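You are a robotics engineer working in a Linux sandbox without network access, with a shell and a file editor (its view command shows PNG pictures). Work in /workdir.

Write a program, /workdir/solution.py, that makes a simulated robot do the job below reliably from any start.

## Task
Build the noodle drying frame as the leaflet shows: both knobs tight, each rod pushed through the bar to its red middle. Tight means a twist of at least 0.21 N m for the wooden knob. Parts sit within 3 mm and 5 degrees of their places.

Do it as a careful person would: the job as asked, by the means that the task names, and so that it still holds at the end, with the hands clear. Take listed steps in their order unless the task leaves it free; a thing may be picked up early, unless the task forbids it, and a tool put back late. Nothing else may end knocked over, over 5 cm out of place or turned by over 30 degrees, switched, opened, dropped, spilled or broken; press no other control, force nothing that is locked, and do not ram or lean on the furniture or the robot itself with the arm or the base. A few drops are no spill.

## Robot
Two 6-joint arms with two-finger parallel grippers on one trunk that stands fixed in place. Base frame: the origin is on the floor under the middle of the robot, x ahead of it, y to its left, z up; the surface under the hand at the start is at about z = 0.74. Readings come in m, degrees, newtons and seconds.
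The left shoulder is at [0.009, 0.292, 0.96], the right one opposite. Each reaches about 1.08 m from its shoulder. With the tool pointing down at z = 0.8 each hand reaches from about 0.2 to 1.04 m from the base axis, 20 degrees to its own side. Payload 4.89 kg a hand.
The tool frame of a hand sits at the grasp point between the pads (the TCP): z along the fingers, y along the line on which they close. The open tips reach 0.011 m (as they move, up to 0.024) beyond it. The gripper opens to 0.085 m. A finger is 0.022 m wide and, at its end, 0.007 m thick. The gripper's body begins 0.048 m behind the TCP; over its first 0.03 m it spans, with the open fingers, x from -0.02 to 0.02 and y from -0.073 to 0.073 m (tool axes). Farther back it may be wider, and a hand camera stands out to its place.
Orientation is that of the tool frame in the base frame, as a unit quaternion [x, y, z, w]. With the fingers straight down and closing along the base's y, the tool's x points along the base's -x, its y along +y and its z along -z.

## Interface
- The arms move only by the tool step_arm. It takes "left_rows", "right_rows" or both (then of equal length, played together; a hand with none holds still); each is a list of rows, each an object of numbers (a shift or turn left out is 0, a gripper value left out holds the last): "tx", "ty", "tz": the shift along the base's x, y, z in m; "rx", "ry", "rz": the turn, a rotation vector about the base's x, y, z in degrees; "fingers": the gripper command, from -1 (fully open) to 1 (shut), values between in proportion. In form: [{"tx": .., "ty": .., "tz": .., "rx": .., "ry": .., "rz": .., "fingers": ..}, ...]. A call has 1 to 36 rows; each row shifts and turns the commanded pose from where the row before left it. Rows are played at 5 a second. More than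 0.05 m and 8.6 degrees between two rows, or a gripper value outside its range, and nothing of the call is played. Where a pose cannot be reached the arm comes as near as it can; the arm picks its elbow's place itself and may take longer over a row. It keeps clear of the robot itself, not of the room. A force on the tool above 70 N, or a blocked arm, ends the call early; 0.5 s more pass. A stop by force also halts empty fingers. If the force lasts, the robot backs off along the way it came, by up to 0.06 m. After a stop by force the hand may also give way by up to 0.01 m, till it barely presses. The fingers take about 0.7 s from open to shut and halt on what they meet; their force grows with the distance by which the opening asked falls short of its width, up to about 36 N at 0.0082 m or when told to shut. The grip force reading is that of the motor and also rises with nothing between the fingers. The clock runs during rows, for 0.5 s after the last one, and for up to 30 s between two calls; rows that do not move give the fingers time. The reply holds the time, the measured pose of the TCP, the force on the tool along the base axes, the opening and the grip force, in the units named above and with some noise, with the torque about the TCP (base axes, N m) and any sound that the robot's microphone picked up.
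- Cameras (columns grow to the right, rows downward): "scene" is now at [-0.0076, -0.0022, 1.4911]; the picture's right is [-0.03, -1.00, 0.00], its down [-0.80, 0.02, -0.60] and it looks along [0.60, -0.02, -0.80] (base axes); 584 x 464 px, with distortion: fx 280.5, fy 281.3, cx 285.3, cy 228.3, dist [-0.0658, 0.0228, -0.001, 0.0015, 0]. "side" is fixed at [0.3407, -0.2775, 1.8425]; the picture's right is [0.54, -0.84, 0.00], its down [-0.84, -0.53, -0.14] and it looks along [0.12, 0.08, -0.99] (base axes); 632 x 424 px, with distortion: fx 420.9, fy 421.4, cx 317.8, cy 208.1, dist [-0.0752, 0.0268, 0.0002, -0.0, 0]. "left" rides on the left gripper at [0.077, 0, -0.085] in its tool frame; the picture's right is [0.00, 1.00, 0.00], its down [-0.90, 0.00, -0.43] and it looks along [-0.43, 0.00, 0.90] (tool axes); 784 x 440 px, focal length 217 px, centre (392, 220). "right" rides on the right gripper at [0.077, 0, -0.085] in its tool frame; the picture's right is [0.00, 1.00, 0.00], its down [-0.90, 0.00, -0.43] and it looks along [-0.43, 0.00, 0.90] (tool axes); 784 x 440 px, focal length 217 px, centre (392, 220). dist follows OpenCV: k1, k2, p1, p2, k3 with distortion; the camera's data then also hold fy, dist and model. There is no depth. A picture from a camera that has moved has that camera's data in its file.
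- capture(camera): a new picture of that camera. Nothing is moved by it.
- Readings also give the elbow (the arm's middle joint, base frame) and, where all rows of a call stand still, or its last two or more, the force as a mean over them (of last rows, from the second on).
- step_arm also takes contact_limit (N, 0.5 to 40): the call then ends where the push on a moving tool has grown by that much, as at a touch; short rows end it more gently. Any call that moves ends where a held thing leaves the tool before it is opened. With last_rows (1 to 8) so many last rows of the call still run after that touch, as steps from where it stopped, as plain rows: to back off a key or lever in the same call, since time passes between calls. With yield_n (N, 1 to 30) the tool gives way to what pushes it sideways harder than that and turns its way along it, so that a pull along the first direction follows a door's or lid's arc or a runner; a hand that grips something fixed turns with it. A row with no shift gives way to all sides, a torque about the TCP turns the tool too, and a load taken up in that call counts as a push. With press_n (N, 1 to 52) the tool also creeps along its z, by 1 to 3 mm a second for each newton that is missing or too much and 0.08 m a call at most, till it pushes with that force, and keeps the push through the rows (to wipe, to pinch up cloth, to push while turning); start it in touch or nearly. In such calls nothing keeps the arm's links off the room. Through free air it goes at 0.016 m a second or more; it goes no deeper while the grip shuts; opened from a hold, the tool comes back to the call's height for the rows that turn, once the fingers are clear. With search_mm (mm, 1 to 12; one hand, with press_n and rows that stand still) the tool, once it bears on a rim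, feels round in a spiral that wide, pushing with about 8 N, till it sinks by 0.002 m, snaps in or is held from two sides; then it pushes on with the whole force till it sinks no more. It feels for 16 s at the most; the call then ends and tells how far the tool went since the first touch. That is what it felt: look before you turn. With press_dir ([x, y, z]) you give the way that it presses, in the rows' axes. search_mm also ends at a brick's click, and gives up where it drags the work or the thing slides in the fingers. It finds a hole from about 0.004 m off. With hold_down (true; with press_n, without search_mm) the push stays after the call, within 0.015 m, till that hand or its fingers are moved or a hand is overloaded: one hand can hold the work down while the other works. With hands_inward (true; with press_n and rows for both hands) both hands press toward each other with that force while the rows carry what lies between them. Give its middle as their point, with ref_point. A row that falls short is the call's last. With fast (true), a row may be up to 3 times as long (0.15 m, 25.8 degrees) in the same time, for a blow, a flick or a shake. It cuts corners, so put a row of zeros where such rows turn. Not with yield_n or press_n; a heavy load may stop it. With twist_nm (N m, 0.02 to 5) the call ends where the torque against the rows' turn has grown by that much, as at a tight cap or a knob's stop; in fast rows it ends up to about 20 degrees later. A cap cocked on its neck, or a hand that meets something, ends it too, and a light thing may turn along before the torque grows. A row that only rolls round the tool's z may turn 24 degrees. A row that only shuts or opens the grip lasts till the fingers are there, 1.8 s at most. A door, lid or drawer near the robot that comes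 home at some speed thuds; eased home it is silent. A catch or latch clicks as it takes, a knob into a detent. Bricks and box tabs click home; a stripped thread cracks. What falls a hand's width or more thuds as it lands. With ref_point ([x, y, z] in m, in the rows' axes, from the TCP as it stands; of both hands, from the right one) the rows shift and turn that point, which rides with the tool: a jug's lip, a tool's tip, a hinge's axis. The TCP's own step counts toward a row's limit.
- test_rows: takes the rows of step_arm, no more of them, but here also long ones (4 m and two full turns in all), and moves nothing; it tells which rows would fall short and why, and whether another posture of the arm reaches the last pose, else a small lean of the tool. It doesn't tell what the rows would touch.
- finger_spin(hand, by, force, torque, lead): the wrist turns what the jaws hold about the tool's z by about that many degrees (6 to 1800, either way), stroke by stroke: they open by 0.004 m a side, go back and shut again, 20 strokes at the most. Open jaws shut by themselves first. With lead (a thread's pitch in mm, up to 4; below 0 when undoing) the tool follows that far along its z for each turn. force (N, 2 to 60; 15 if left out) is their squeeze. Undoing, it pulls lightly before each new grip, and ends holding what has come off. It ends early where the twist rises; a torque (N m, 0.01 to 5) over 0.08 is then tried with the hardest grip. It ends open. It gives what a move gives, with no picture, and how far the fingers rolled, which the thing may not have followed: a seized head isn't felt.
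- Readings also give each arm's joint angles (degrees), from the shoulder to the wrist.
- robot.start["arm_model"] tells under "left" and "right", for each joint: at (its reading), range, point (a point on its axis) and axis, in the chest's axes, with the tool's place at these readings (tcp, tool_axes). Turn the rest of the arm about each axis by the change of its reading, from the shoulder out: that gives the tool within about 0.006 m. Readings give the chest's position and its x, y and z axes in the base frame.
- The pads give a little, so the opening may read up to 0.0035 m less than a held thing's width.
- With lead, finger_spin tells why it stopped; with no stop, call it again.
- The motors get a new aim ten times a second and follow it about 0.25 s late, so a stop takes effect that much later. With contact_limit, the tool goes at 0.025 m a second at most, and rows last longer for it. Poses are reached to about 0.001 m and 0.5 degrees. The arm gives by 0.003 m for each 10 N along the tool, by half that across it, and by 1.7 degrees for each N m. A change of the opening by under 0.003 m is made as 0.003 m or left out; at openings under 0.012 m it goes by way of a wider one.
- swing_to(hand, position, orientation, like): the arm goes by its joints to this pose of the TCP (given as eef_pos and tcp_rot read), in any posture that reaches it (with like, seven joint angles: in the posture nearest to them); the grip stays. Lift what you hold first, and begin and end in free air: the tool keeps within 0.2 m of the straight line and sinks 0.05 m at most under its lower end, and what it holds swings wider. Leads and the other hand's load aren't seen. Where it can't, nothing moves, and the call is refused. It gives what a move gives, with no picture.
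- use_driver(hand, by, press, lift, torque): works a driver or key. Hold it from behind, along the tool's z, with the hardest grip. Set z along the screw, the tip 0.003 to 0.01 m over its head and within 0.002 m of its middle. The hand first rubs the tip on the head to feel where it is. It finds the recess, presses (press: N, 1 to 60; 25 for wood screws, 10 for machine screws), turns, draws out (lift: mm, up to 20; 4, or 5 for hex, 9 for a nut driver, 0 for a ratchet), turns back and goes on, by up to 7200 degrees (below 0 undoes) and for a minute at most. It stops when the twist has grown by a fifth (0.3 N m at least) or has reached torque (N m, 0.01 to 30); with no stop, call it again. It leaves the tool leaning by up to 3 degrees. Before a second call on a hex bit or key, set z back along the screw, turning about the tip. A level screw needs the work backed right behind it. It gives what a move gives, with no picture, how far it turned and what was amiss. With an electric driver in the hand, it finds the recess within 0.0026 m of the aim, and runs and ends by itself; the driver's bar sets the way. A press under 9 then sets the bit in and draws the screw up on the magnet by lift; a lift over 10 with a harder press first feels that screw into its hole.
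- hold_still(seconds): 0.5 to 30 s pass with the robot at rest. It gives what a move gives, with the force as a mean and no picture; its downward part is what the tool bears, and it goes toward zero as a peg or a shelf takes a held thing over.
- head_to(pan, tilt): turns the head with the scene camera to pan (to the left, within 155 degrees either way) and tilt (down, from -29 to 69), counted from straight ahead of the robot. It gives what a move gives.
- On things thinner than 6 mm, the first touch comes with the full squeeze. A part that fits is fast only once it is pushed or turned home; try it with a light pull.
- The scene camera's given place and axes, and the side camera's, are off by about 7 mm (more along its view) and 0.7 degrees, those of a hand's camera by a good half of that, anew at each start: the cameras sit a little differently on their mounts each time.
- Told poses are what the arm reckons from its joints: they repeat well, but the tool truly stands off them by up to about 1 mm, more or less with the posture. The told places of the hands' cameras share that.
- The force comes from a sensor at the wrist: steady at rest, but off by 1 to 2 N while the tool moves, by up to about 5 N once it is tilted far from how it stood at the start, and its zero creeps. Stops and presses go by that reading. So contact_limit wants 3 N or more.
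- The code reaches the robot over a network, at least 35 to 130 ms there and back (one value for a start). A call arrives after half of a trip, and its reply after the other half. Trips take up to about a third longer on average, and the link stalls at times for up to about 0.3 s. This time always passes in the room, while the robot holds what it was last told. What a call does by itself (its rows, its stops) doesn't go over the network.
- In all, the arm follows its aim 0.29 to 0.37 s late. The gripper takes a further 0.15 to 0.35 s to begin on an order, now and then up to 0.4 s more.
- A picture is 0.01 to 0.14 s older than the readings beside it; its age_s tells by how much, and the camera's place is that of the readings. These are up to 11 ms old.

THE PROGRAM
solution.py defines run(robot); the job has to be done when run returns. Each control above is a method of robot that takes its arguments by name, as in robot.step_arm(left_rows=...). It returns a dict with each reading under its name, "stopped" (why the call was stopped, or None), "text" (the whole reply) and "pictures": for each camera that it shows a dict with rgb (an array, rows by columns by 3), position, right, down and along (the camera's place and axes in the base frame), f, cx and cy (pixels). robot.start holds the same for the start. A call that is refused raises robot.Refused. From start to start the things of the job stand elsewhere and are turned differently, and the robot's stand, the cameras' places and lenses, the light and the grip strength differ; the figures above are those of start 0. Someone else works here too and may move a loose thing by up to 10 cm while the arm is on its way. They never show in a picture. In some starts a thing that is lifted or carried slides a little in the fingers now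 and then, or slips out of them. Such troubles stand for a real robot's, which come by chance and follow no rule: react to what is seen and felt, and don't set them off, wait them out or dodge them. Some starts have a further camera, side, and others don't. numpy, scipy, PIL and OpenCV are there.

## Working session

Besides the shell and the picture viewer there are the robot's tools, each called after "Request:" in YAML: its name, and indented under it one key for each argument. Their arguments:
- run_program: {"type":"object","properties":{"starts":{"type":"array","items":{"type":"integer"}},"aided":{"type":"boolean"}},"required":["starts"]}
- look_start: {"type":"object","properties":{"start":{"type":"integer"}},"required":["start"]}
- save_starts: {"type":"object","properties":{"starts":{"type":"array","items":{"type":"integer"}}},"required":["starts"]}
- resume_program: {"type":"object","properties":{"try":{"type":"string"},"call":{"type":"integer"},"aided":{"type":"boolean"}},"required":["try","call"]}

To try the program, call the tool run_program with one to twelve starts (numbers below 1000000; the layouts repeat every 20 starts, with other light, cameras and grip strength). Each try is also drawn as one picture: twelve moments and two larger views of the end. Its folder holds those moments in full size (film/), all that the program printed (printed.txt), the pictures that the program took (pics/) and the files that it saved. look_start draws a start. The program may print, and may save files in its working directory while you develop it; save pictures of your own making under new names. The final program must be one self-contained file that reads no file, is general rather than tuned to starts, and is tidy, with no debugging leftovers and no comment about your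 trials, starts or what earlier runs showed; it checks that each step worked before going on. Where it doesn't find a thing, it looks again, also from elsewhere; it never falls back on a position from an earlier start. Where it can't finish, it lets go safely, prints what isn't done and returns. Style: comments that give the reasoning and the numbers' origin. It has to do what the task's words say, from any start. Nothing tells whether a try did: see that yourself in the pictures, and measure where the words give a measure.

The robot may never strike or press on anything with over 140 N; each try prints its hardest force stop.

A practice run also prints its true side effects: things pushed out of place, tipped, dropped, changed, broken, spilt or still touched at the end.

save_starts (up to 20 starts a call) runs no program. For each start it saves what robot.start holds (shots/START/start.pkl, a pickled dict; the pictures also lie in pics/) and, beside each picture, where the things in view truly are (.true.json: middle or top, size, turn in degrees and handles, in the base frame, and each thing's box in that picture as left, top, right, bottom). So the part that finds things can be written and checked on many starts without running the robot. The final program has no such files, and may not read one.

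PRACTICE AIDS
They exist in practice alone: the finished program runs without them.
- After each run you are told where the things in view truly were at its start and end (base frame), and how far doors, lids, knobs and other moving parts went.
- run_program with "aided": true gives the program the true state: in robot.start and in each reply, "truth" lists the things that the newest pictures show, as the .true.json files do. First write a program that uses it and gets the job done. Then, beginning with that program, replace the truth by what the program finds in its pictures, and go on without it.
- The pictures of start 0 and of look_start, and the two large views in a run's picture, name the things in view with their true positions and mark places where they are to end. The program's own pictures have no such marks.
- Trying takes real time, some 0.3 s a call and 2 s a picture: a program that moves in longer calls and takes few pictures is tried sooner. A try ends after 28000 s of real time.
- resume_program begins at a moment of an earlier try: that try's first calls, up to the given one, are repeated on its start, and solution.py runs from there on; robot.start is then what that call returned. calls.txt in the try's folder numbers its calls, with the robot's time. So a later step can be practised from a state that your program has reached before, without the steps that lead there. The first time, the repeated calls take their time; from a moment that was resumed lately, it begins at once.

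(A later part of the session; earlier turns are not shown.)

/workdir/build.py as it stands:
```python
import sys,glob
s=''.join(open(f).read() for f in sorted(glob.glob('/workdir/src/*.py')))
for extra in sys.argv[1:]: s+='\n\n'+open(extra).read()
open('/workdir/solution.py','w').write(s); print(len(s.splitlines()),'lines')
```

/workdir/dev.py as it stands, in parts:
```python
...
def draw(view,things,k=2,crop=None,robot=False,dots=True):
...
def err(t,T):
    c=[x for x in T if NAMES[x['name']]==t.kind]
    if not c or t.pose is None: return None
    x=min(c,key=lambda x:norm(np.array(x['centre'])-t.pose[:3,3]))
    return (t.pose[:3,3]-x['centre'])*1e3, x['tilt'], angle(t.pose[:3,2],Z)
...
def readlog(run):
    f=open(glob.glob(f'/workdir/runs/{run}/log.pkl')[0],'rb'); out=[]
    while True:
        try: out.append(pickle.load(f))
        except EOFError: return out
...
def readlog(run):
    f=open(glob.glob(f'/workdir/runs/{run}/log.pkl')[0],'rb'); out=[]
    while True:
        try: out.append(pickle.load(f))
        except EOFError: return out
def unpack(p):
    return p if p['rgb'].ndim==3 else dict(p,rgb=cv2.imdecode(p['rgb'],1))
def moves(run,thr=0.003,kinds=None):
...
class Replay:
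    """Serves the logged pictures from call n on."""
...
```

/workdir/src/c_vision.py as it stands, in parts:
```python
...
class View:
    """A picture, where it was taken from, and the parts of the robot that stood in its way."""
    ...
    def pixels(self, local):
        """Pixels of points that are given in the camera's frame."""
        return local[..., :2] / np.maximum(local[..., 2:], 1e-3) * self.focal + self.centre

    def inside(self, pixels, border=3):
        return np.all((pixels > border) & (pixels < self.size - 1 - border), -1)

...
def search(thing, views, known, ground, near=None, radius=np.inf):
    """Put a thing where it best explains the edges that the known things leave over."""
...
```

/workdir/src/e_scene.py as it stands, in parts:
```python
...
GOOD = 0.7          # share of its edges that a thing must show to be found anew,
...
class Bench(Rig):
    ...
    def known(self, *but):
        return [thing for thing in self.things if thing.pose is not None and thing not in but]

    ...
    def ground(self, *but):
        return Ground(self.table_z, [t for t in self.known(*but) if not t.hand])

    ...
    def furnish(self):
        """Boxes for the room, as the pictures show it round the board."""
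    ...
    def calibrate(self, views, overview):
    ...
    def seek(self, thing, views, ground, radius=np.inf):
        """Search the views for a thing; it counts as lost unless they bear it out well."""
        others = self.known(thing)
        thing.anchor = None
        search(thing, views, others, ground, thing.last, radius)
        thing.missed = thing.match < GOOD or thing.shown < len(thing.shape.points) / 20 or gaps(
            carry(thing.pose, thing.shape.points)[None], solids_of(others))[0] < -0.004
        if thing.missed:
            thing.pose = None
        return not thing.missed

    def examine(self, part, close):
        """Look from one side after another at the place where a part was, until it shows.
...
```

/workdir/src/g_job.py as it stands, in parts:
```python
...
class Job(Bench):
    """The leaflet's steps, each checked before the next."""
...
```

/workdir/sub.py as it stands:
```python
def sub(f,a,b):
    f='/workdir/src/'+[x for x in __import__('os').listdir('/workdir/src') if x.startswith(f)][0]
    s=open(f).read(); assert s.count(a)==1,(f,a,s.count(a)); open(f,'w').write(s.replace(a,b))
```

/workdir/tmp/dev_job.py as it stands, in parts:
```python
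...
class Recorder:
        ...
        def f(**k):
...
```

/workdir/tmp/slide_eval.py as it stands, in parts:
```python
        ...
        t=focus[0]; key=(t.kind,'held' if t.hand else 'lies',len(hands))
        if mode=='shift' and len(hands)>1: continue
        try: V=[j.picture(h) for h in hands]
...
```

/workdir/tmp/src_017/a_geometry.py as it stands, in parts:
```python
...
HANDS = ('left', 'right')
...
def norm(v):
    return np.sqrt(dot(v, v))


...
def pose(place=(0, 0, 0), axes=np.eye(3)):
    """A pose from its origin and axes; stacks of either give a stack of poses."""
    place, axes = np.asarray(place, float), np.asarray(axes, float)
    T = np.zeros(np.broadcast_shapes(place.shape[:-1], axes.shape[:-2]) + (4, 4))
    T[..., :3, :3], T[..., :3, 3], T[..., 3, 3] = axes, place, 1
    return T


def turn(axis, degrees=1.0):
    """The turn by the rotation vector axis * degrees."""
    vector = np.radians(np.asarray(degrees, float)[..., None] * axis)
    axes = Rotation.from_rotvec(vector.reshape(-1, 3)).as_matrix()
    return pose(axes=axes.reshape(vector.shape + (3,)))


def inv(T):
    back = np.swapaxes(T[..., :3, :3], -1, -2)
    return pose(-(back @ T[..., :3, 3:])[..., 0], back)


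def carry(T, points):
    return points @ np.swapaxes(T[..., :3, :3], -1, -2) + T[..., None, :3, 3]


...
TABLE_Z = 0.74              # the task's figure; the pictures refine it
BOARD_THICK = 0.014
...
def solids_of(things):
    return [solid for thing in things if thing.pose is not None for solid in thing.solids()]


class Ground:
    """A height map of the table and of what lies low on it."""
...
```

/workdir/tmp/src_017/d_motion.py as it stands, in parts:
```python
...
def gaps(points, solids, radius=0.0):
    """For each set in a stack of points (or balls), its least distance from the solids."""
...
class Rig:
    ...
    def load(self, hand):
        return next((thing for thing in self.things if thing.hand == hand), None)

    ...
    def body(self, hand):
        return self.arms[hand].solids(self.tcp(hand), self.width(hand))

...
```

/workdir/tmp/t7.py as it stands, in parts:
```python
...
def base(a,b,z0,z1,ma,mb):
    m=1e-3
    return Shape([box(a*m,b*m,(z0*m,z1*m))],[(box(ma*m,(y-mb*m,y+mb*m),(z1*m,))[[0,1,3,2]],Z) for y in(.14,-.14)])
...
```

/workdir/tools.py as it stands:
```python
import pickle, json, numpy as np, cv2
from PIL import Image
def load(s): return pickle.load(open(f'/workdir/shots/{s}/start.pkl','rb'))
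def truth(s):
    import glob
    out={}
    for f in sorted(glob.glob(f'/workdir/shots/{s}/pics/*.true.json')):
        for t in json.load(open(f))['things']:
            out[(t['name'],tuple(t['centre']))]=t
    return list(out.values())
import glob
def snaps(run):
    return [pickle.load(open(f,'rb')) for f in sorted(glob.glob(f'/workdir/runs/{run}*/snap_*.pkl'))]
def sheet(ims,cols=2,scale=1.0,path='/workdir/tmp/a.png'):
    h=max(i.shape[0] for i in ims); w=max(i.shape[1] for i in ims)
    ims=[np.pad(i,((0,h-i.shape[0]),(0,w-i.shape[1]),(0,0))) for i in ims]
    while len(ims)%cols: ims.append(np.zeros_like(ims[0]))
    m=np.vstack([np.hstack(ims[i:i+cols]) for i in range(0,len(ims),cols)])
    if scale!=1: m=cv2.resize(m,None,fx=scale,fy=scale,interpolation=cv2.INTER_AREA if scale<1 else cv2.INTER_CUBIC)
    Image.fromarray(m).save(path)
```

```bash
cd /workdir && head -17 runs/019_start310/dev.txt | cut -c1-150; sed -n 44,53p runs/019_start310/dev.txt | cut -c1-150; echo; head -36 runs/019_start318/dev.txt | cut -c1-170; python3 - <<'EOF'
exec(open('/workdir/dev.py').read())
moves('019_start310',kinds=['bar'])
EOF
```

```text
table 0.7402592440416786
   base 0.98 2290 
   board 0.92 1045 
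   leaflet 0.79 120 
   bar 0.92 1721 err [-0.1 -0.4  0.1] tilt 0/90.0
   post 0.93 864 err [-1.1 -0.7 -0. ] tilt 90/90.0
   post 0.91 745 err [-1.4 -0.5 -0. ] tilt 90/90.0
   rod 0.90 699 err [ 0.1 -0.6  0.7] tilt 90/90.0
   rod 0.90 587 err [ 0.3 -0.5  0.8] tilt 90/89.9
   rod 0.90 524 err [ 0.6 -0.6  0.8] tilt 90/90.0
   rod 0.88 613 err [ 0.2 -0.6  0.8] tilt 90/89.9
   rod 0.89 562 err [ 0.5 -0.6  0.7] tilt 90/90.0
   rod 0.95 522 err [ 0.7 -0.6  0.9] tilt 90/90.0
   knob 0.91 521 err [-0.8 -0.5  0.5] tilt 0/0.5
   knob 0.91 395 err [-1.  -1.2  0.8] tilt 0/0.7
#22 t=54 cpu=22 === post at -140 mm
TEST post ('grip', 0.04)
    #80 look lr post(held) m0.92 n164 err [ 0.3 -0.4  1.1] tilt 0/0.3 misfit 24.7 0.8 0.3 moved 0.3 0.1
      #83 step_arm stopped: stopped in row 9 (left hand): the force on the tool changed by as much as was asked; the commanded pose now lies on the ro
    #83 look lr post(held) m0.93 n137 err [ 0.1 -0.4  0.8] tilt 0/0.3 misfit 1.6 1.2 0.3 moved 0.6 0.2
    #87 look lr post m0.95 n191 err [-0.1 -0.8  0.3] tilt 0/0.1 misfit 0.9 0.6 0.2 moved 1.4 0.2
    gone [('post', np.float64(0.25), np.int64(132))]
#90 t=210 cpu=41 === bar
TEST bar ('grip', 0.06)
  #90 pick bar right w30+24 hold [ 0. 16. 60.] pick z[ 0.01  0.   -1.  ] place z[ 0. -0. -1.] at [ 0.458 -0.     0.984]
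    #93 look r bar m1.00 n136 err [-0.1  0.   0.2] tilt 0/90.1  moved 86.5 0.2
the bar has been moved

table 0.7390178847254188
   base 0.97 2325 
   board 0.88 1284 
   leaflet 0.82 391 
   bar 0.94 1927 err [-0.2  0.7 -0.7] tilt 0/90.0
   post 0.85 989 err [-1.2  0.6 -0.7] tilt 90/90.0
   post 0.88 841 err [-1.3  0.7 -0.7] tilt 90/90.0
   rod 0.80 708 err [ 0.2  0.4 -0.5] tilt 90/90.0
   rod 0.79 682 err [ 0.4  0.5 -0.6] tilt 90/90.0
   rod 0.84 626 err [ 0.5  0.3 -0.6] tilt 90/90.0
   rod 0.93 618 
   rod 0.93 620 
   rod 0.92 618 
   knob 0.92 456 err [-0.9  0.4 -0.1] tilt 0/0.8
   knob 0.90 440 err [-1.   0.2  0. ] tilt 0/0.5
#23 t=55 cpu=28 === post at -140 mm
    #28 seek rod True m0.90 n106 err [-0.   1.4  0.8] tilt 90/89.7
    #32 seek rod True m0.86 n106 err [-2.1  5.2  1.5] tilt 90/87.9
    #36 seek rod True m0.78 n104 err [ -8.7 -29.3 -11.8] tilt 90/98.5
TEST post ('grip', 0.04)
  #36 pick post left w32+24 hold [-17.   0.  54.] pick z[-0.64  0.02 -0.77] place z[ 0.77  0.   -0.64] at [ 0.505 -0.09   0.883]
    #38 look l post m0.94 n153 err [-1.1  0.6 -0.9] tilt 90/89.9  moved 0.2 0.1
    #44 look l post(held) m0.93 n117 err [-0.6  0.2 -1.3] tilt 90/90.5 misfit -63.7 433.8 90.6 moved 40.2 0.8
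    #47 look lr post(held) m0.92 n191 err [ 0.5  0.3 -1. ] tilt 1/0.3 misfit 49.6 0.8 0.2 moved 1.2 0.2
    gone [('rod', np.float64(0.12), np.int64(77))]
    #50 look lr post(held) m0.91 n207 err [-0.4  1.1 -0.6] tilt 1/0.6 misfit 25.1 0.2 0.5 moved 0.6 0.3
    gone [('rod', np.float64(0.21), np.int64(82))]
      #53 step_arm stopped: stopped in row 9 (left hand): the force on the tool changed by as much as was asked; the commanded pose now lies on the row's line, as far alo
    #53 look lr post(held) m0.92 n186 err [-0.5  0.8 -0.2] tilt 0/0.2 misfit 0.4 0.4 0.2 moved 0.5 0.3
    gone [('rod', np.float64(0.11), np.int64(55)), ('rod', np.float64(0.22), np.int64(81))]
    #57 look lr post m0.95 n218 err [-0.1  1.  -0.3] tilt 0/0.1 misfit 0.3 0.2 0.5 moved 0.5 0.7
    gone [('rod', np.float64(0.24), np.int64(73)), ('rod', np.float64(0.19), np.int64(91))]
#60 t=152 cpu=34 === post at +140 mm
    #65 seek rod True m0.92 n213 err [ 0.6  0.1 -0.1] tilt 90/90.0
    #69 seek rod True m0.90 n213 err [ 0.7 -0.  -0.7] tilt 90/89.8
TEST post ('lies', 0.05)
0 start 0.0 bar [0.617, 0.016, 0.768] -86.0 0
93 step_arm 221.7 bar [0.613, 0.095, 0.768] -86.0 0
94 capture None bar [0.613, 0.102, 0.768] -86.0 0
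110 step_arm 260.0 bar [0.613, 0.102, 0.822] -86.0 1
112 step_arm 264.6 bar [0.454, 0.0, 1.05] -90.0 1
116 step_arm 274.9 bar [0.455, 0.0, 1.025] -90.0 1
119 step_arm 279.2 bar [0.456, -0.001, 0.984] -90.0 0
```

```bash
cd /workdir && sed -n 266,345p src/c_vision.py; grep -n "def gaps" -A22 src/b_body.py; ls tmp/*.py | tr '\n' ' '; for r in $(ls runs | grep -E '^(010|011|018|019)_'); do echo $r $(head -15 runs/$r/dev.txt 2>/dev/null | grep -E '^   (rod|post|bar|knob)' | grep -vc err) $(head -15 runs/$r/printed.txt | grep -E '^   (rod|post|bar|knob)' | grep -vc err); done
```

```text
def resting(thing):
    """A thing that lies may be anywhere and turned any way, but at its height and level."""
    return belief([0.02, 0.02, 0.002], [8, 8, 8] if thing.kind == 'knob' else [2, 2, 10])


def on_table(points):
    return (points[:, 0] > 0.18) & (points[:, 0] < 1.1) & (np.abs(points[:, 1]) < 0.9)


def guesses(thing, views, seeds, ground, middle, radius, count=6000):
    """Resting poses that each lay a point of the thing's outline on a warm edge pixel."""
    if thing.kind == 'leaflet':     # no wood, but it stands at the back and faces the robot
        places = RNG.uniform([0.65, -0.6, 0], [1.1, 0.6, 0], (4 * count, 3))
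        return ground.settle(thing.shape, pose(places) @ turn(Z, RNG.normal(0, 15, 4 * count)))
    rows = []
    for view, (pixels, normals) in zip(views, seeds):
        rays, beside = (np.column_stack([(p - view.centre) / view.focal, np.ones(len(p))])
                        @ view.eye[:3, :3].T for p in (pixels, pixels + normals[:, ::-1] * [-1, 1]))
        eye = np.tile(view.eye[:3, 3], (len(rays), 1))
        hits = eye + rays * (ground.table_z - eye[:, 2:]) / np.minimum(rays[:, 2:], -0.01)
        useful = (rays[:, 2] < -0.2) & (norm(hits[:, :2] - middle) < radius) & on_table(hits)
        rows.append(np.hstack([eye, rays, np.cross(beside, rays) * [1, 1, 0]])[useful])
    rows = np.vstack(rows)
    if not len(rows):
        return np.zeros((0, 4, 4))
    eye, ray, outward = np.split(rows[RNG.integers(0, len(rows), count)], 3, 1)
    shape, rests = thing.shape, np.array(RESTS[thing.kind])
    poses = rests[RNG.integers(0, len(rests), count)]
    index = RNG.choice(np.flatnonzero(~shape.mark), count)
    normal = dot(poses[:, :3, :3], unit(shape.n1 + shape.n2)[index, None]) * [1, 1, 0]
    poses = turn(Z, angle(normal, outward, Z) + RNG.normal(0, 3, count)) @ poses
    spot = dot(poses[:, :3, :3], shape.points[index, None])
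    poses[:, 2, 3] = ground.table_z + BOARD_THICK - carry(poses, shape.corners)[..., 2].min(1)
    for _ in range(2):
        level = (poses[:, 2, 3] + spot[:, 2])[:, None]
        poses[:, :3, 3] = eye + ray * (level - eye[:, 2:]) / ray[:, 2:] - spot
        poses = ground.settle(shape, poses)
    return poses[(norm(normal) > 0.3) & on_table(poses[:, :3, 3])]


def search(thing, views, known, ground, near=None, radius=np.inf):
    """Put a thing where it best explains the edges that the known things leave over."""
    seeds, maps = zip(*[view.chart(known) for view in views])
    size = np.ptp(thing.shape.corners, axis=0)
    poses = guesses(thing, views, seeds, ground, 0 if near is None else near[:2, 3], radius)
    if near is not None:
        poses = np.concatenate([near[None], poses])
    if not len(poses):
        thing.match = thing.shown = 0
        return

    def vary(parents, scale):
        step = RNG.normal(size=(len(parents), 6)) * scale
        if thing.kind == 'knob':        # it may lean on anything, and looks much the same any way
            return changed(parents, step * [0.006, 0.006, 0.005, 70, 70, 70])
        step *= [0.01, 0.01, 0, 0, 0, 6]
        lengthwise = parents[:, :3, size.argmax()] * [1, 1, 0]
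        step[:, :3] += lengthwise * RNG.normal(size=scale.shape) * scale * size.max() / 6
        if thing.kind == 'post':        # it may have been taken end for end, or on the wrong side
            other = np.array([pose([0, 0, -0.018]) @ turn(X, 180), turn(Z, 90)] + 10 * [pose()])
            parents = parents @ other[RNG.integers(0, len(other), len(parents))]
        return ground.settle(thing.shape, changed(parents, step))

    # The leaflet's print is so dense that any outline would fit it if the edges were blurred.
    blurs, tried = (3, 3, 2, 2, 1.5) if thing.kind == 'leaflet' else (7, 5, 4, 3, 2, 1.5), []
    for T in breed(thing, views, maps, poses, vary, blurs):
        if len(tried) < (6 if thing.kind == 'knob' else 3) and all(
                norm(T[:3, 3] - t[:3, 3]) > 0.005 or angle(T[:3, 2], t[:3, 2]) > 30
                for *_, t in tried):
            thing.pose = T
            fit(views, [thing], {thing: resting(thing)}, lambda: solids_of(known + [thing]))
            mark = sum(view.rate(thing, thing.pose[None], m, 1.2, 1)[0]
                       for view, m in zip(views, maps))
            tried.append((mark, thing.match, thing.shown, thing.pose))
    _, thing.match, thing.shown, thing.pose = max(tried, key=lambda t: t[0])
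    if thing.kind == 'knob' and abs(thing.pose[2, 2]) > 0.98:      # on either end it stands level
        thing.pose = pose(thing.pose[:3, 3], aim(thing.pose[2, 2] * Z, thing.pose[:3, 1]))

tmp/d1.py tmp/d2.py tmp/d3.py tmp/d4.py tmp/dev_job.py tmp/dev_slide.py tmp/dev_survey.py tmp/dist.py tmp/e1.py tmp/e2.py tmp/e3.py tmp/e4.py tmp/e5.py tmp/e6.py tmp/e7.py tmp/e8.py tmp/e9.py tmp/ed.py tmp/edit_slide.py tmp/expo.py tmp/final_012.py tmp/final_017.py tmp/force_slip.py tmp/fs.py tmp/l.py tmp/l2.py tmp/m.py tmp/null.py tmp/probe.py tmp/q.py tmp/q2.py tmp/quiet.py tmp/show.py tmp/slide_dbg.py tmp/slide_eval.py tmp/slide_same.py tmp/slips.py tmp/t1.py tmp/t10.py tmp/t11.py tmp/t12.py tmp/t13.py tmp/t2.py tmp/t20.py tmp/t21.py tmp/t22.py tmp/t3.py tmp/t4.py tmp/t5.py tmp/t6.py tmp/t7.py tmp/t8.py tmp/t9.py tmp/v.py 010_start102 0 1
010_start105 0 0
010_start107 0 0
010_start108 0 0
010_start111 0 0
010_start3 0 0
011_start120 0 0
011_start124 0 0
011_start126 0 1
011_start129 0 3
011_start130 0 0
011_start132 0 0
011_start133 0 1
011_start134 0 1
011_start135 0 2
011_start136 0 1
011_start137 0 2
011_start138 0 0
018_start310 0 0
018_start318 2 0
018_start337 1 0
019_start310 0 0
019_start318 3 0
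```

```bash
cd /workdir && grep -n "def gaps" -A24 src/*.py; grep -n "def picture" -A14 src/*.py; cat > tmp/survey_replay.py <<'EOF'
exec(open('/workdir/dev.py').read())
def survey_views(run):
    folder=f'/workdir/runs/{run}'; L=readlog(run)
    first=pickle.load(open(folder+'/first.pkl','rb')); j=Job(Replay(L,first))
    n0=min(int(f.split('_')[-1][:-4]) for f in glob.glob(folder+'/cp_*.pkl')); V=[]; T=[]
    j.state.update({k:v for k,v in L[0][2].items() if k!='pictures'})
    for name,k,r in L:
        if r.get('n',0)>n0: break
        j.state.update({a:b for a,b in r.items() if a!='pictures'})
        for x in r.get('truth',[]):
            if not any(x['name']==y['name'] and norm(np.array(x['centre'])-y['centre'])<.004 for y in T): T.append(x)
        if name=='capture':
            c=k['camera']; V.append(View(unpack(r['pictures'][c]),c,j.mounts[c],[s for h in HANDS for s in j.body(h)]))
    return j,V,T
if __name__=='__main__':
  for run in sys.argv[2:]:
    for seed in range(int(sys.argv[1])):
        RNG=np.random.default_rng(seed)
        j,V,T=survey_views(run); t0=time.time()
        j.seek(j.base,[V[0]],Ground(TABLE_Z+BOARD_THICK,[])); j.base.pose=j.base.pose@turn(Z,0 if j.base.pose[0,0]>0 else 180); j.furnish()
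        notes=[]
        def seek(t,views,ground,radius=np.inf,j=j):
            others=j.known(t); t.anchor=None; search(t,views,others,ground,t.last,radius)
            g=gaps(carry(t.pose,t.shape.points)[None],solids_of(others))[0] if t.pose is not None else 0
            t.missed=t.match<GOOD or t.shown<len(t.shape.points)/20 or g<-.004
            e=err(t,T)
            if t.kind!='leaflet' and (t.missed or norm(e[0])>3): notes.append(f'{t.kind} missed={t.missed} m{t.match:.2f} n{t.shown} gap {g*1e3:.1f} err {e[0].round(1)} y {t.pose[1,3]:.3f}')
            if t.missed: t.pose=None
            return not t.missed
        if not os.environ.get('OWN'): j.seek=seek
        j.calibrate([v for v in V if v.camera!='scene'],V[-1])
        bad=[(t.kind,None if t.pose is None else err(t,T)[0].round(1)) for t in j.parts if t.pose is None or norm(err(t,T)[0])>3]
        print(run,seed,'%.0fs'%(time.time()-t0),bad,*notes,sep='\n   ' if notes else ' ',flush=True)
EOF
sed -i 's/^exec(open(.\/workdir\/dev.py.).read())$/&\nimport os/' tmp/survey_replay.py
export OMP_NUM_THREADS=1 OPENBLAS_NUM_THREADS=1
(python3 tmp/survey_replay.py 2 019_start318 018_start318 018_start337 010_start102 > tmp/sa.txt 2>&1 & python3 tmp/survey_replay.py 2 011_start129 011_start135 011_start137 011_start126 > tmp/sb.txt 2>&1; wait); cat tmp/sa.txt tmp/sb.txt
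```

```text
src/d_motion.py:15:def gaps(points, solids, radius=0.0):
src/d_motion.py-16-    """For each set in a stack of points (or balls), its least distance from the solids."""
src/d_motion.py-17-    least = np.full(len(points), FAR)
src/d_motion.py-18-    low, high = points.min(1) - FAR - np.max(radius), points.max(1) + FAR + np.max(radius)
src/d_motion.py-19-    for solid in solids:
src/d_motion.py-20-        rows = np.all((low < solid.high) & (high > solid.low), -1)
src/d_motion.py-21-        if rows.any():
src/d_motion.py-22-            least[rows] = np.minimum(least[rows], (solid.distance(points[rows]) - radius).min(1))
src/d_motion.py-23-    return least
src/d_motion.py-24-
src/d_motion.py-25-
src/d_motion.py-26-def paced(poses, speed=1.0):
src/d_motion.py-27-    """The rows along a run of poses, speeding up and slowing down over three rows.
src/d_motion.py-28-
src/d_motion.py-29-    At full speed a row is 0.04 m or 7.5 degrees, a little under what step_arm allows.
src/d_motion.py-30-    """
src/d_motion.py-31-    steps = change(poses[:-1], poses[1:])
src/d_motion.py-32-    sizes = np.maximum(norm(steps[:, :3]) / 0.04, norm(steps[:, 3:]) / 7.5) / speed
src/d_motion.py-33-    way = np.concatenate([[0], np.cumsum(sizes + 1e-9)])
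src/d_motion.py-34-    k = np.arange(int(way[-1]) + 3)
src/d_motion.py-35-    share = np.cumsum(np.minimum(np.minimum(k, k[::-1]) + 1, 3))
src/d_motion.py-36-    at = np.interp(share / share[-1] * way[-1], way, np.arange(len(poses)))
src/d_motion.py-37-    index = np.minimum(at.astype(int), len(steps) - 1)
src/d_motion.py-38-    return changed(poses[index], steps[index] * (at - index)[:, None])
src/d_motion.py-39-
src/d_motion.py:84:    def picture(self, camera):
src/d_motion.py-85-        picture = self.call('capture', camera=camera)['pictures'][camera]
src/d_motion.py-86-        return View(picture, camera, self.mounts[camera],
src/d_motion.py-87-                    [s for hand in HANDS for s in self.body(hand)])
src/d_motion.py-88-
src/d_motion.py-89-    def body(self, hand):
src/d_motion.py-90-        return self.arms[hand].solids(self.tcp(hand), self.width(hand))
src/d_motion.py-91-
src/d_motion.py-92-    def jaws(self, hand, width):
src/d_motion.py-93-        if abs(width - self.width(hand)) > 0.003:       # the gripper makes no finer change
src/d_motion.py-94-            self.call('step_arm', **{hand + '_rows': [{'fingers': 1 - 2 * min(width / JAW, 1)}]})
src/d_motion.py-95-
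src/d_motion.py-96-    def play(self, hand, poses, **options):
src/d_motion.py-97-        """Move through the poses, a row each; tells whether a touch has ended the move.
src/d_motion.py-98-
019_start318
   0
   21s
   [('rod', None), ('rod', None), ('rod', None)]
   rod missed=True m0.93 n620 gap -4.0 err [ 0.7 -0.1 -1.2] y -0.343
   rod missed=True m0.93 n620 gap -4.0 err [ 0.7 -0.1 -1.2] y -0.343
   rod missed=True m0.93 n620 gap -4.0 err [ 0.7 -0.1 -1.2] y -0.343
019_start318
   1
   27s
   [('rod', None), ('rod', None), ('rod', None)]
   rod missed=True m0.92 n620 gap -4.0 err [ 0.7 -0.1 -1.1] y -0.343
   rod missed=True m0.93 n618 gap -4.0 err [ 0.8 -0.1 -1.2] y -0.343
   rod missed=True m0.93 n620 gap -4.0 err [ 0.7 -0.1 -1.2] y -0.343
018_start318 0 21s []
018_start318 1 22s []
018_start337
   0
   21s
   [('rod', array([ 0.6, -1. ,  3.1])), ('rod', None), ('knob', None)]
   rod missed=False m0.73 n613 gap -3.6 err [ 0.8 -1.2  3.1] y -0.274
   rod missed=True m0.92 n561 gap -4.0 err [ 1.  -0.6  1.1] y -0.344
   knob missed=True m0.59 n662 gap 30.0 err [-6.8  0.3  4.2] y 0.099
018_start337
   1
   21s
   [('rod', array([ 0.6, -1.1,  3.1]))]
   rod missed=False m0.73 n613 gap -3.6 err [ 0.8 -1.2  3.1] y -0.274
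010_start102
   0
   20s
   [('knob', None)]
   knob missed=True m0.60 n503 gap 0.4 err [ 3.2 -0.1  2.9] y 0.364
010_start102
   1
   20s
   [('knob', None)]
   knob missed=True m0.60 n503 gap 0.4 err [ 3.1 -0.3  2.9] y 0.364
011_start129
   0
   21s
   [('rod', None), ('rod', None), ('rod', None)]
   rod missed=True m0.93 n620 gap -4.2 err [-0.  -0.4 -1. ] y -0.343
   rod missed=True m0.93 n620 gap -4.2 err [-0.  -0.4 -1. ] y -0.343
   rod missed=True m0.93 n620 gap -4.2 err [-0.  -0.4 -1. ] y -0.343
011_start129
   1
   21s
   [('rod', None), ('rod', None), ('rod', None)]
   rod missed=True m0.93 n620 gap -4.2 err [-0.  -0.4 -1.1] y -0.343
   rod missed=True m0.93 n620 gap -4.2 err [-0.  -0.4 -1.1] y -0.343
   rod missed=True m0.93 n620 gap -4.2 err [-0.  -0.4 -1.1] y -0.343
011_start135
   0
   20s
   [('rod', None), ('knob', array([3.8, 1.8, 2.4])), ('knob', None)]
   rod missed=True m0.90 n520 gap -4.1 err [-1.1  0.2 -1.1] y -0.343
   knob missed=False m0.75 n485 gap -0.4 err [3.5 1.7 3. ] y 0.260
   knob missed=True m0.59 n466 gap -2.5 err [2.8 2.1 1.8] y 0.485
011_start135
   1
   21s
   [('rod', None), ('knob', None)]
   rod missed=True m0.90 n520 gap -4.1 err [-1.1  0.2 -1.1] y -0.343
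   knob missed=True m0.56 n461 gap -2.7 err [2.7 1.4 2. ] y 0.484
011_start137
   0
   21s
   [('rod', None), ('knob', None), ('knob', None)]
   rod missed=True m0.90 n570 gap -4.2 err [ 0.3 -0.1 -1.4] y -0.343
   knob missed=True m0.60 n695 gap 30.0 err [-5.7  0.6  1.6] y 0.100
   knob missed=True m0.59 n692 gap 30.0 err [-6.4  0.7  1.9] y 0.100
011_start137
   1
   21s
   [('rod', None), ('knob', None), ('knob', None)]
   rod missed=True m0.88 n567 gap -4.1 err [ 0.3 -0.1 -1.4] y -0.343
   knob missed=True m0.59 n690 gap 30.0 err [-6.2  0.5  1.5] y 0.100
   knob missed=True m0.60 n691 gap 30.0 err [-6.1  0.6  1.5] y 0.100
011_start126
   0
   21s
   [('knob', None)]
   knob missed=True m0.47 n389 gap -0.4 err [ 0.7  3.3 -1.1] y 0.387
011_start126
   1
   21s
   [('knob', None)]
   knob missed=True m0.49 n412 gap -2.9 err [-1.1  0.  -0. ] y 0.384
```

```bash
cd /workdir && python3 - <<'EOF'
from sub import sub
sub('e','''        thing.missed = thing.match < GOOD or thing.shown < len(thing.shape.points) / 20 or gaps(
            carry(thing.pose, thing.shape.points)[None], solids_of(others))[0] < -0.004
        if thing.missed:
''','''        thing.missed = thing.match < GOOD or thing.shown < len(thing.shape.points) / 20
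        if not thing.missed:
            # It cannot lie inside another thing; but the rails have notches, 4 mm deep.
            points = carry(thing.pose, thing.shape.points) + 0.003 * Z
            thing.missed = gaps(points[None], solids_of(others))[0] < -0.004
        if thing.missed:
''')
EOF
export OMP_NUM_THREADS=1 OPENBLAS_NUM_THREADS=1 OWN=1
(python3 tmp/survey_replay.py 1 $(ls runs | grep -E '^(010|018|019)_') > tmp/sa.txt 2>&1 & python3 tmp/survey_replay.py 1 $(ls runs | grep -E '^011_') > tmp/sb.txt 2>&1; wait); cat tmp/sa.txt tmp/sb.txt
```

```text
010_start102 0 21s [('knob', None)]
010_start105 0 20s []
010_start107 0 21s []
010_start108 0 20s []
010_start111 0 21s []
010_start3 0 21s [('knob', array([1.2, 3.7, 2. ]))]
018_start310 0 20s []
018_start318 0 20s []
018_start337 0 20s [('rod', array([ 0.6, -1. ,  3.1])), ('knob', None)]
019_start310 0 19s []
019_start318 0 19s []
011_start120 0 21s []
011_start124 0 20s []
011_start126 0 21s [('knob', None)]
011_start129 0 20s []
011_start130 0 20s [('post', None)]
011_start132 0 21s []
011_start133 0 20s [('knob', None)]
011_start134 0 20s []
011_start135 0 19s [('knob', None)]
Traceback (most recent call last):
  File "/workdir/tmp/survey_replay.py", line 21, in <module>
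    j.seek(j.base,[V[0]],Ground(TABLE_Z+BOARD_THICK,[])); j.base.pose=j.base.pose@turn(Z,0 if j.base.pose[0,0]>0 else 180); j.furnish()
                                                                                              ~~~~~~~~~~~^^^^^
TypeError: 'NoneType' object is not subscriptable
```

```bash
cd /workdir && for r in 010_start102 011_start126 011_start133 011_start134 011_start135 011_start136 011_start137; do echo == $r; grep -E "seek|===" runs/$r/printed.txt | head -14 | cut -c1-110 | awk '/=== post at \+/{exit} {print}'; done; echo == 018_337; grep -E "seek|===" runs/018_start337/dev.txt | head -8 | cut -c1-110
```

```text
== 010_start102
#22 t=52 cpu=19 === post at -140 mm
    #27 seek knob False m0.60 n144 
    #29 seek knob False m0.69 n150 
    #31 seek knob True m0.95 n60 err [ 1.5 -0.5  0.1] tilt 0/0.0
== 011_start126
#22 t=53 cpu=26 === post at -140 mm
    #27 seek knob False m0.56 n179 
    #29 seek knob False m0.37 n192 
    #31 seek knob False m0.51 n84 
    #33 seek knob True m0.79 n76 err [ 2.2 -0.7  2.9] tilt 5/49.9
== 011_start133
#22 t=53 cpu=25 === post at -140 mm
    #27 seek knob True m0.95 n159 err [2.2 1.2 0.6] tilt 0/0.0
== 011_start134
#22 t=54 cpu=25 === post at -140 mm
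    #27 seek post True m0.90 n349 err [ 1.1 -0.  -0.4] tilt 90/90.1
== 011_start135
#22 t=53 cpu=25 === post at -140 mm
    #27 seek rod False m0.40 n145 
    #29 seek rod False m0.43 n195 
    #31 seek rod False m0.51 n94 
    #33 seek rod False m0.50 n102 
    #35 seek rod False m0.42 n109 
    #37 seek rod False m0.42 n213 
    #39 seek rod False m0.44 n212 
    #44 seek rod True m0.89 n212 err [-1.1  0.9  0.3] tilt 90/89.8
    #49 seek knob True m0.70 n108 err [1.9 5.4 3.1] tilt 8/65.3
== 011_start136
#22 t=57 cpu=25 === post at -140 mm
    #27 seek knob True m0.97 n155 err [1.8 0.5 0.6] tilt 0/0.0
== 011_start137
#22 t=52 cpu=26 === post at -140 mm
    #27 seek knob True m0.99 n151 err [-1.2  1.6  0.1] tilt 0/0.0
    #31 seek knob False m0.59 n227 
    #33 seek knob False m0.68 n142 
    #35 seek knob False m0.63 n78 
    #37 seek knob True m0.79 n69 err [ 3.5  2.4 -1.8] tilt 70/90.2
== 018_337
#22 t=51 cpu=18 === post at -140 mm
    #27 seek knob False m0.66 n222 
    #29 seek knob False m0.54 n221 
    #31 seek knob False m0.44 n86 
    #33 seek knob False m0.49 n99 
    #35 seek knob False m0.60 n212 
    #37 seek knob True m0.92 n153 err [-0.4 -0.2  1.3] tilt 70/66.6
#51 t=130 cpu=21 === post at -140 mm
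```

```bash
cd /workdir && cat > tmp/knob_dbg.py <<'EOF'
__name__='x'
exec(open('/workdir/tmp/survey_replay.py').read())
rows=[]
for run in sys.argv[1:]:
    RNG=np.random.default_rng(0)
    j,V,T=survey_views(run)
    j.seek(j.base,[V[0]],Ground(TABLE_Z+BOARD_THICK,[])); j.base.pose=j.base.pose@turn(Z,0 if j.base.pose[0,0]>0 else 180); j.furnish()
    W=[v for v in V if v.camera!='scene']; j.calibrate(W,V[-1])
    for t in j.parts:
        if t.kind=='knob' and t.pose is None:
            search(t,W,j.known(t),j.ground()); print(run,t.match,t.shown,err(t,T),[ (x['centre'],x['yaw'],x['tilt']) for x in T if 'knob' in x['name']])
            ims=[]
            for v in W:
                p=v.pixels(carry(inv(v.eye),t.pose[None,:3,3]))[0]
                if v.inside(p,10): ims.append(draw(v,[t],k=5,crop=(p,220,220)))
            rows.append(np.hstack((ims+[np.zeros((220,220,3),np.uint8)]*7)[:7])); break
cv2.imwrite('/workdir/tmp/o.png',np.vstack(rows)[...,::-1])
EOF
python3 tmp/knob_dbg.py 010_start102 018_start337 011_start126 011_start133 011_start135
```

```text
010_start102 0.6328345924798696 326 (array([0.2714, 4.2294, 2.7585]), 0, np.float64(72.01614568107965)) [([0.457, 0.364, 0.769], -65.0, 0), ([0.607, -0.063, 0.769], -94.0, 0)]
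018_start337 0.5916369864703288 673 (array([-6.1888, -0.6288,  3.7268]), 70, np.float64(119.54444008719787)) [([0.8, 0.099, 0.755], -83.0, 70), ([0.646, 0.27, 0.769], 16.0, 0)]
011_start126 0.4830172955278565 419 (array([-2.3247,  3.0636, -0.6997]), 5, np.float64(160.09695521855292)) [([0.427, 0.384, 0.756], 130.0, 5), ([0.348, -0.026, 0.769], -61.0, 0)]
011_start133 0.7177542609137457 296 (array([3.3151, 4.6119, 3.5923]), 0, np.float64(76.1108069434541)) [([0.401, 0.101, 0.769], -141.0, 0), ([0.611, 0.361, 0.769], -102.0, 0)]
011_start135 0.629530210752745 444 (array([2.1708, 3.7165, 0.9374]), 8, np.float64(162.15005087530915)) [([0.477, 0.258, 0.769], -109.0, 0), ([0.526, 0.483, 0.757], -149.0, 8)]
```

View /workdir/tmp/o.png

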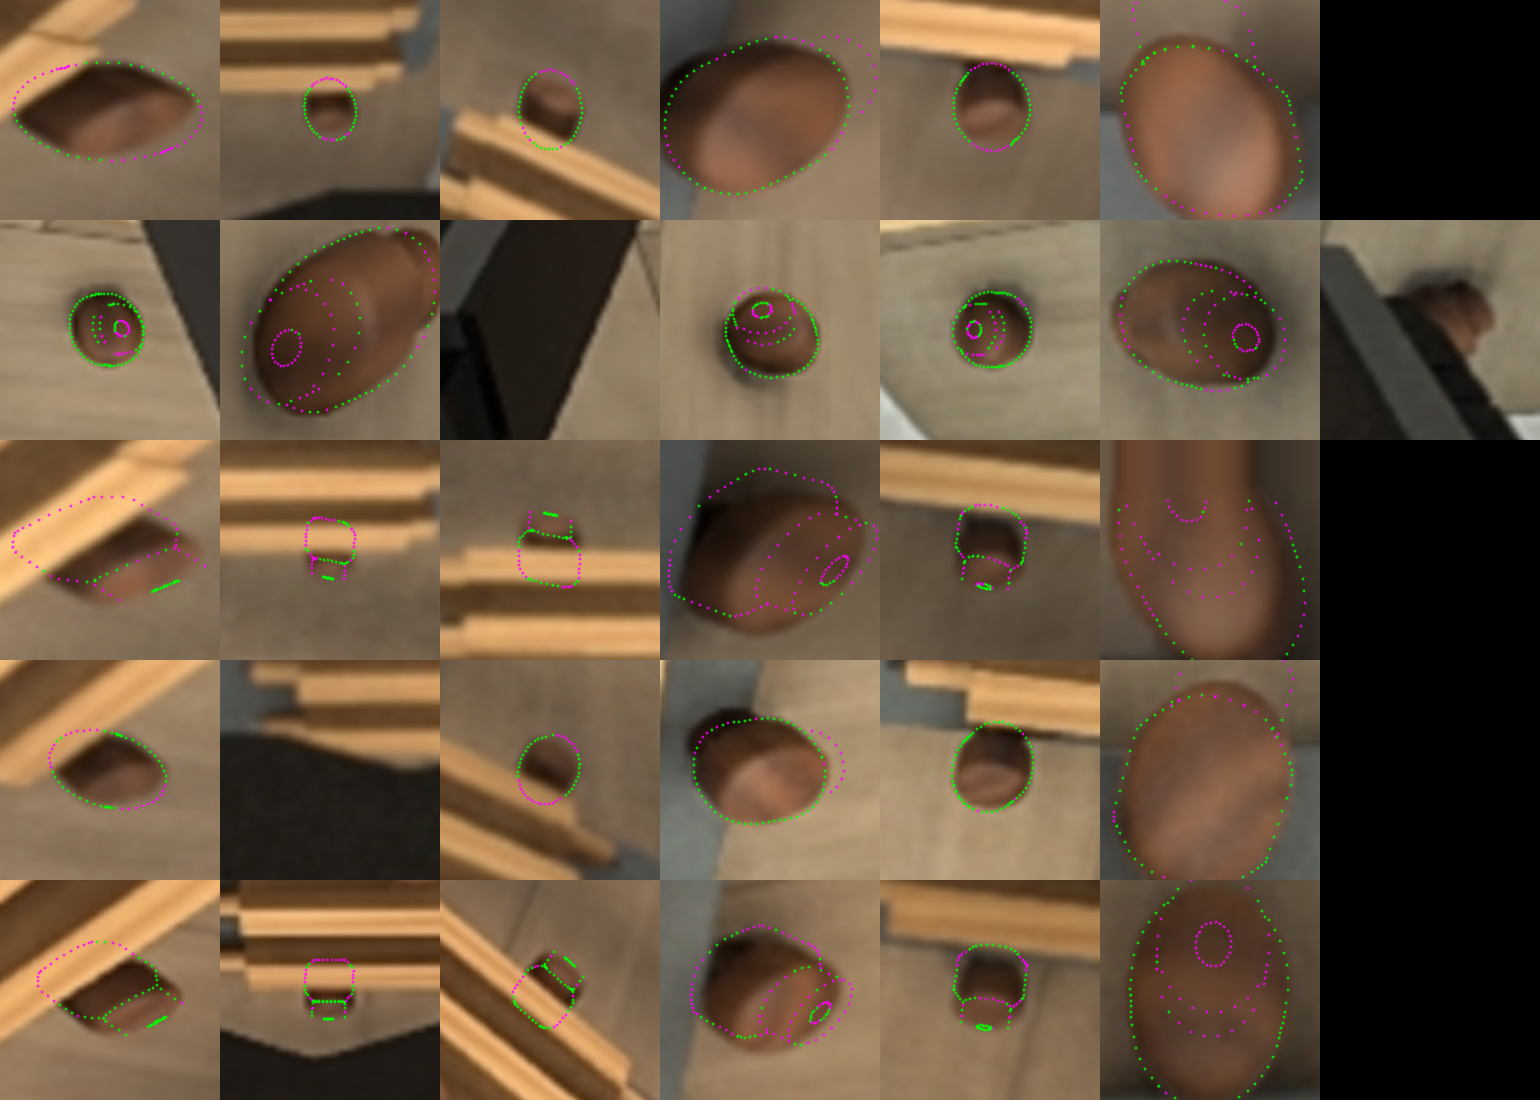

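```bash
cd /workdir && python3 - <<'EOF'
from sub import sub
sub('e','''        if thing.missed:
            thing.pose = None
        return not thing.missed
''','''        if thing.missed:
            # For want of anything better, the place of the best fit is where to look next.
            thing.last = thing.pose if thing.last is None else thing.last
            thing.pose = None
        return not thing.missed
''')
EOF
sed -e "s/if mode=='shift' and len(hands)>1: continue/if len(hands)==1: continue/" tmp/slide_eval.py > tmp/slide_eval2.py
export OMP_NUM_THREADS=1 OPENBLAS_NUM_THREADS=1
(V=1 python3 tmp/slide_eval2.py shift 018_start310 018_start318 018_start337 011_start120 011_start124 > tmp/sa.txt 2>&1 & python3 mock.py 0 6 17 > tmp/sb.txt 2>&1; wait); tail -20 tmp/sa.txt; tail -8 tmp/sb.txt | cut -c1-200; diff -r tmp/src_017 src; awk 'length>100' src/*
```

```text
shift {('post', 'held', 2): '0/23', ('bar', 'held', 2): '0/14', ('rod', 'held', 2): '0/66'}
0 done 11 sim 951 calls 257 pics 124 cpu 20
6 done 11 sim 958 calls 258 pics 124 cpu 15
17 done 11 sim 976 calls 268 pics 132 cpu 19
diff -r tmp/src_017/c_vision.py src/c_vision.py
347,350c347,348
< def track(thing, views, known, pivot, spread):
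<     """Put a thing where it fits best near its pose, give or take `spread` about a pivot pose."""
<     maps = [view.chart(known)[1] for view in views]
< 
---
> def tracked(thing, views, maps, pivot, spread):
>     """A copy of a thing, put where it fits best, give or take `spread` about a pivot pose."""
354a353
>     thing = copy.copy(thing)
357a357,368
>     return thing
> 
> 
> def slid(thing, views, maps, reach):
>     """A copy of a long thing, moved along its length to where its ends and marks fit best."""
>     thing, shifts = copy.copy(thing), np.arange(-reach, reach, 0.001)
>     steps = pose(shifts[:, None] * Z)
>     marks = sum(view.rate(thing, thing.pose @ steps, m, 1.5, 1) for view, m in zip(views, maps))
>     # Each centimetre costs one sample, so that it stays put where nothing tells.
>     step = steps[np.argmax(marks - np.abs(shifts) / 0.01)]
>     thing.pose, thing.anchor = thing.pose @ step, thing.anchor @ step
>     return thing
362,363c373,374
<     shown = Thing('base', base.pose)
<     track(shown, [view], [], view.eye, np.repeat([0.005, 0.6], 3))
---
>     shown = tracked(Thing('base', base.pose), [view], [view.chart([])[1]], view.eye,
>                     np.repeat([0.005, 0.6], 3))
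diff -r tmp/src_017/e_scene.py src/e_scene.py
15a16
> MOVED = 0.11        # the task's 10 cm by which someone may move a loose thing, and a little more
129,130c130,134
<         thing.missed = thing.match < GOOD or thing.shown < len(thing.shape.points) / 20 or gaps(
<             carry(thing.pose, thing.shape.points)[None], solids_of(others))[0] < -0.004
---
>         thing.missed = thing.match < GOOD or thing.shown < len(thing.shape.points) / 20
>         if not thing.missed:
>             # It cannot lie inside another thing; but the rails have notches, 4 mm deep.
>             points = carry(thing.pose, thing.shape.points) + 0.003 * Z
>             thing.missed = gaps(points[None], solids_of(others))[0] < -0.004
131a136,137
>             # For want of anything better, the place of the best fit is where to look next.
>             thing.last = thing.pose if thing.last is None else thing.last
205,210c211,221
<             (frame, _, jump), rival = doubts[thing], copy.copy(thing)
<             others, wide = self.known(thing), belief(jump[:3], jump[3:], frame[:3, :3])
<             track(rival, views, others, frame, np.array(jump))
<             fit(views, [rival], {rival: wide}, lambda: solids_of(others + [rival]))
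<             if rival.proof > thing.proof + CLEARLY:
<                 thing.pose, beliefs[thing] = rival.pose, wide
---
>             (frame, _, jump), others = doubts[thing], self.known(thing)
>             wide = belief(jump[:3], jump[3:], frame[:3, :3])
>             maps = [view.chart(others)[1] for view in views]
>             rivals = [tracked(thing, views, maps, frame, np.array(jump))]
>             if not thing.site and thing.kind != 'knob':     # its sides match however far it slides
>                 rivals += [slid(t, views, maps, MOVED) for t in (thing, rivals[0])]
>             for rival in rivals:
>                 fit(views, [rival], {rival: wide}, lambda: solids_of(others + [rival]))
>             rival = max(rivals, key=lambda rival: rival.proof)
>             if rival.proof > max(thing.proof, 0) + CLEARLY:
>                 thing.pose, thing.anchor, beliefs[thing] = rival.pose, rival.anchor, wide
diff -r tmp/src_017/g_job.py src/g_job.py
171a172,173
>         if norm((part.pose - was)[:3, 3]) > MARGIN:         # the grip has to be planned anew
>             raise Trouble(f'the {part.kind} has been moved')
```

```bash
cd /workdir && python3 build.py && python3 -m py_compile solution.py && python3 -m pyflakes solution.py 2>&1 | head; grep -nE "open\(|pickle|truth|TEST|start [0-9]" solution.py; cp solution.py tmp/final_020.py; rm -rf tmp/src_020; cp -r src tmp/src_020
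```

```text
2015 lines
python3.13: No module named pyflakes
```

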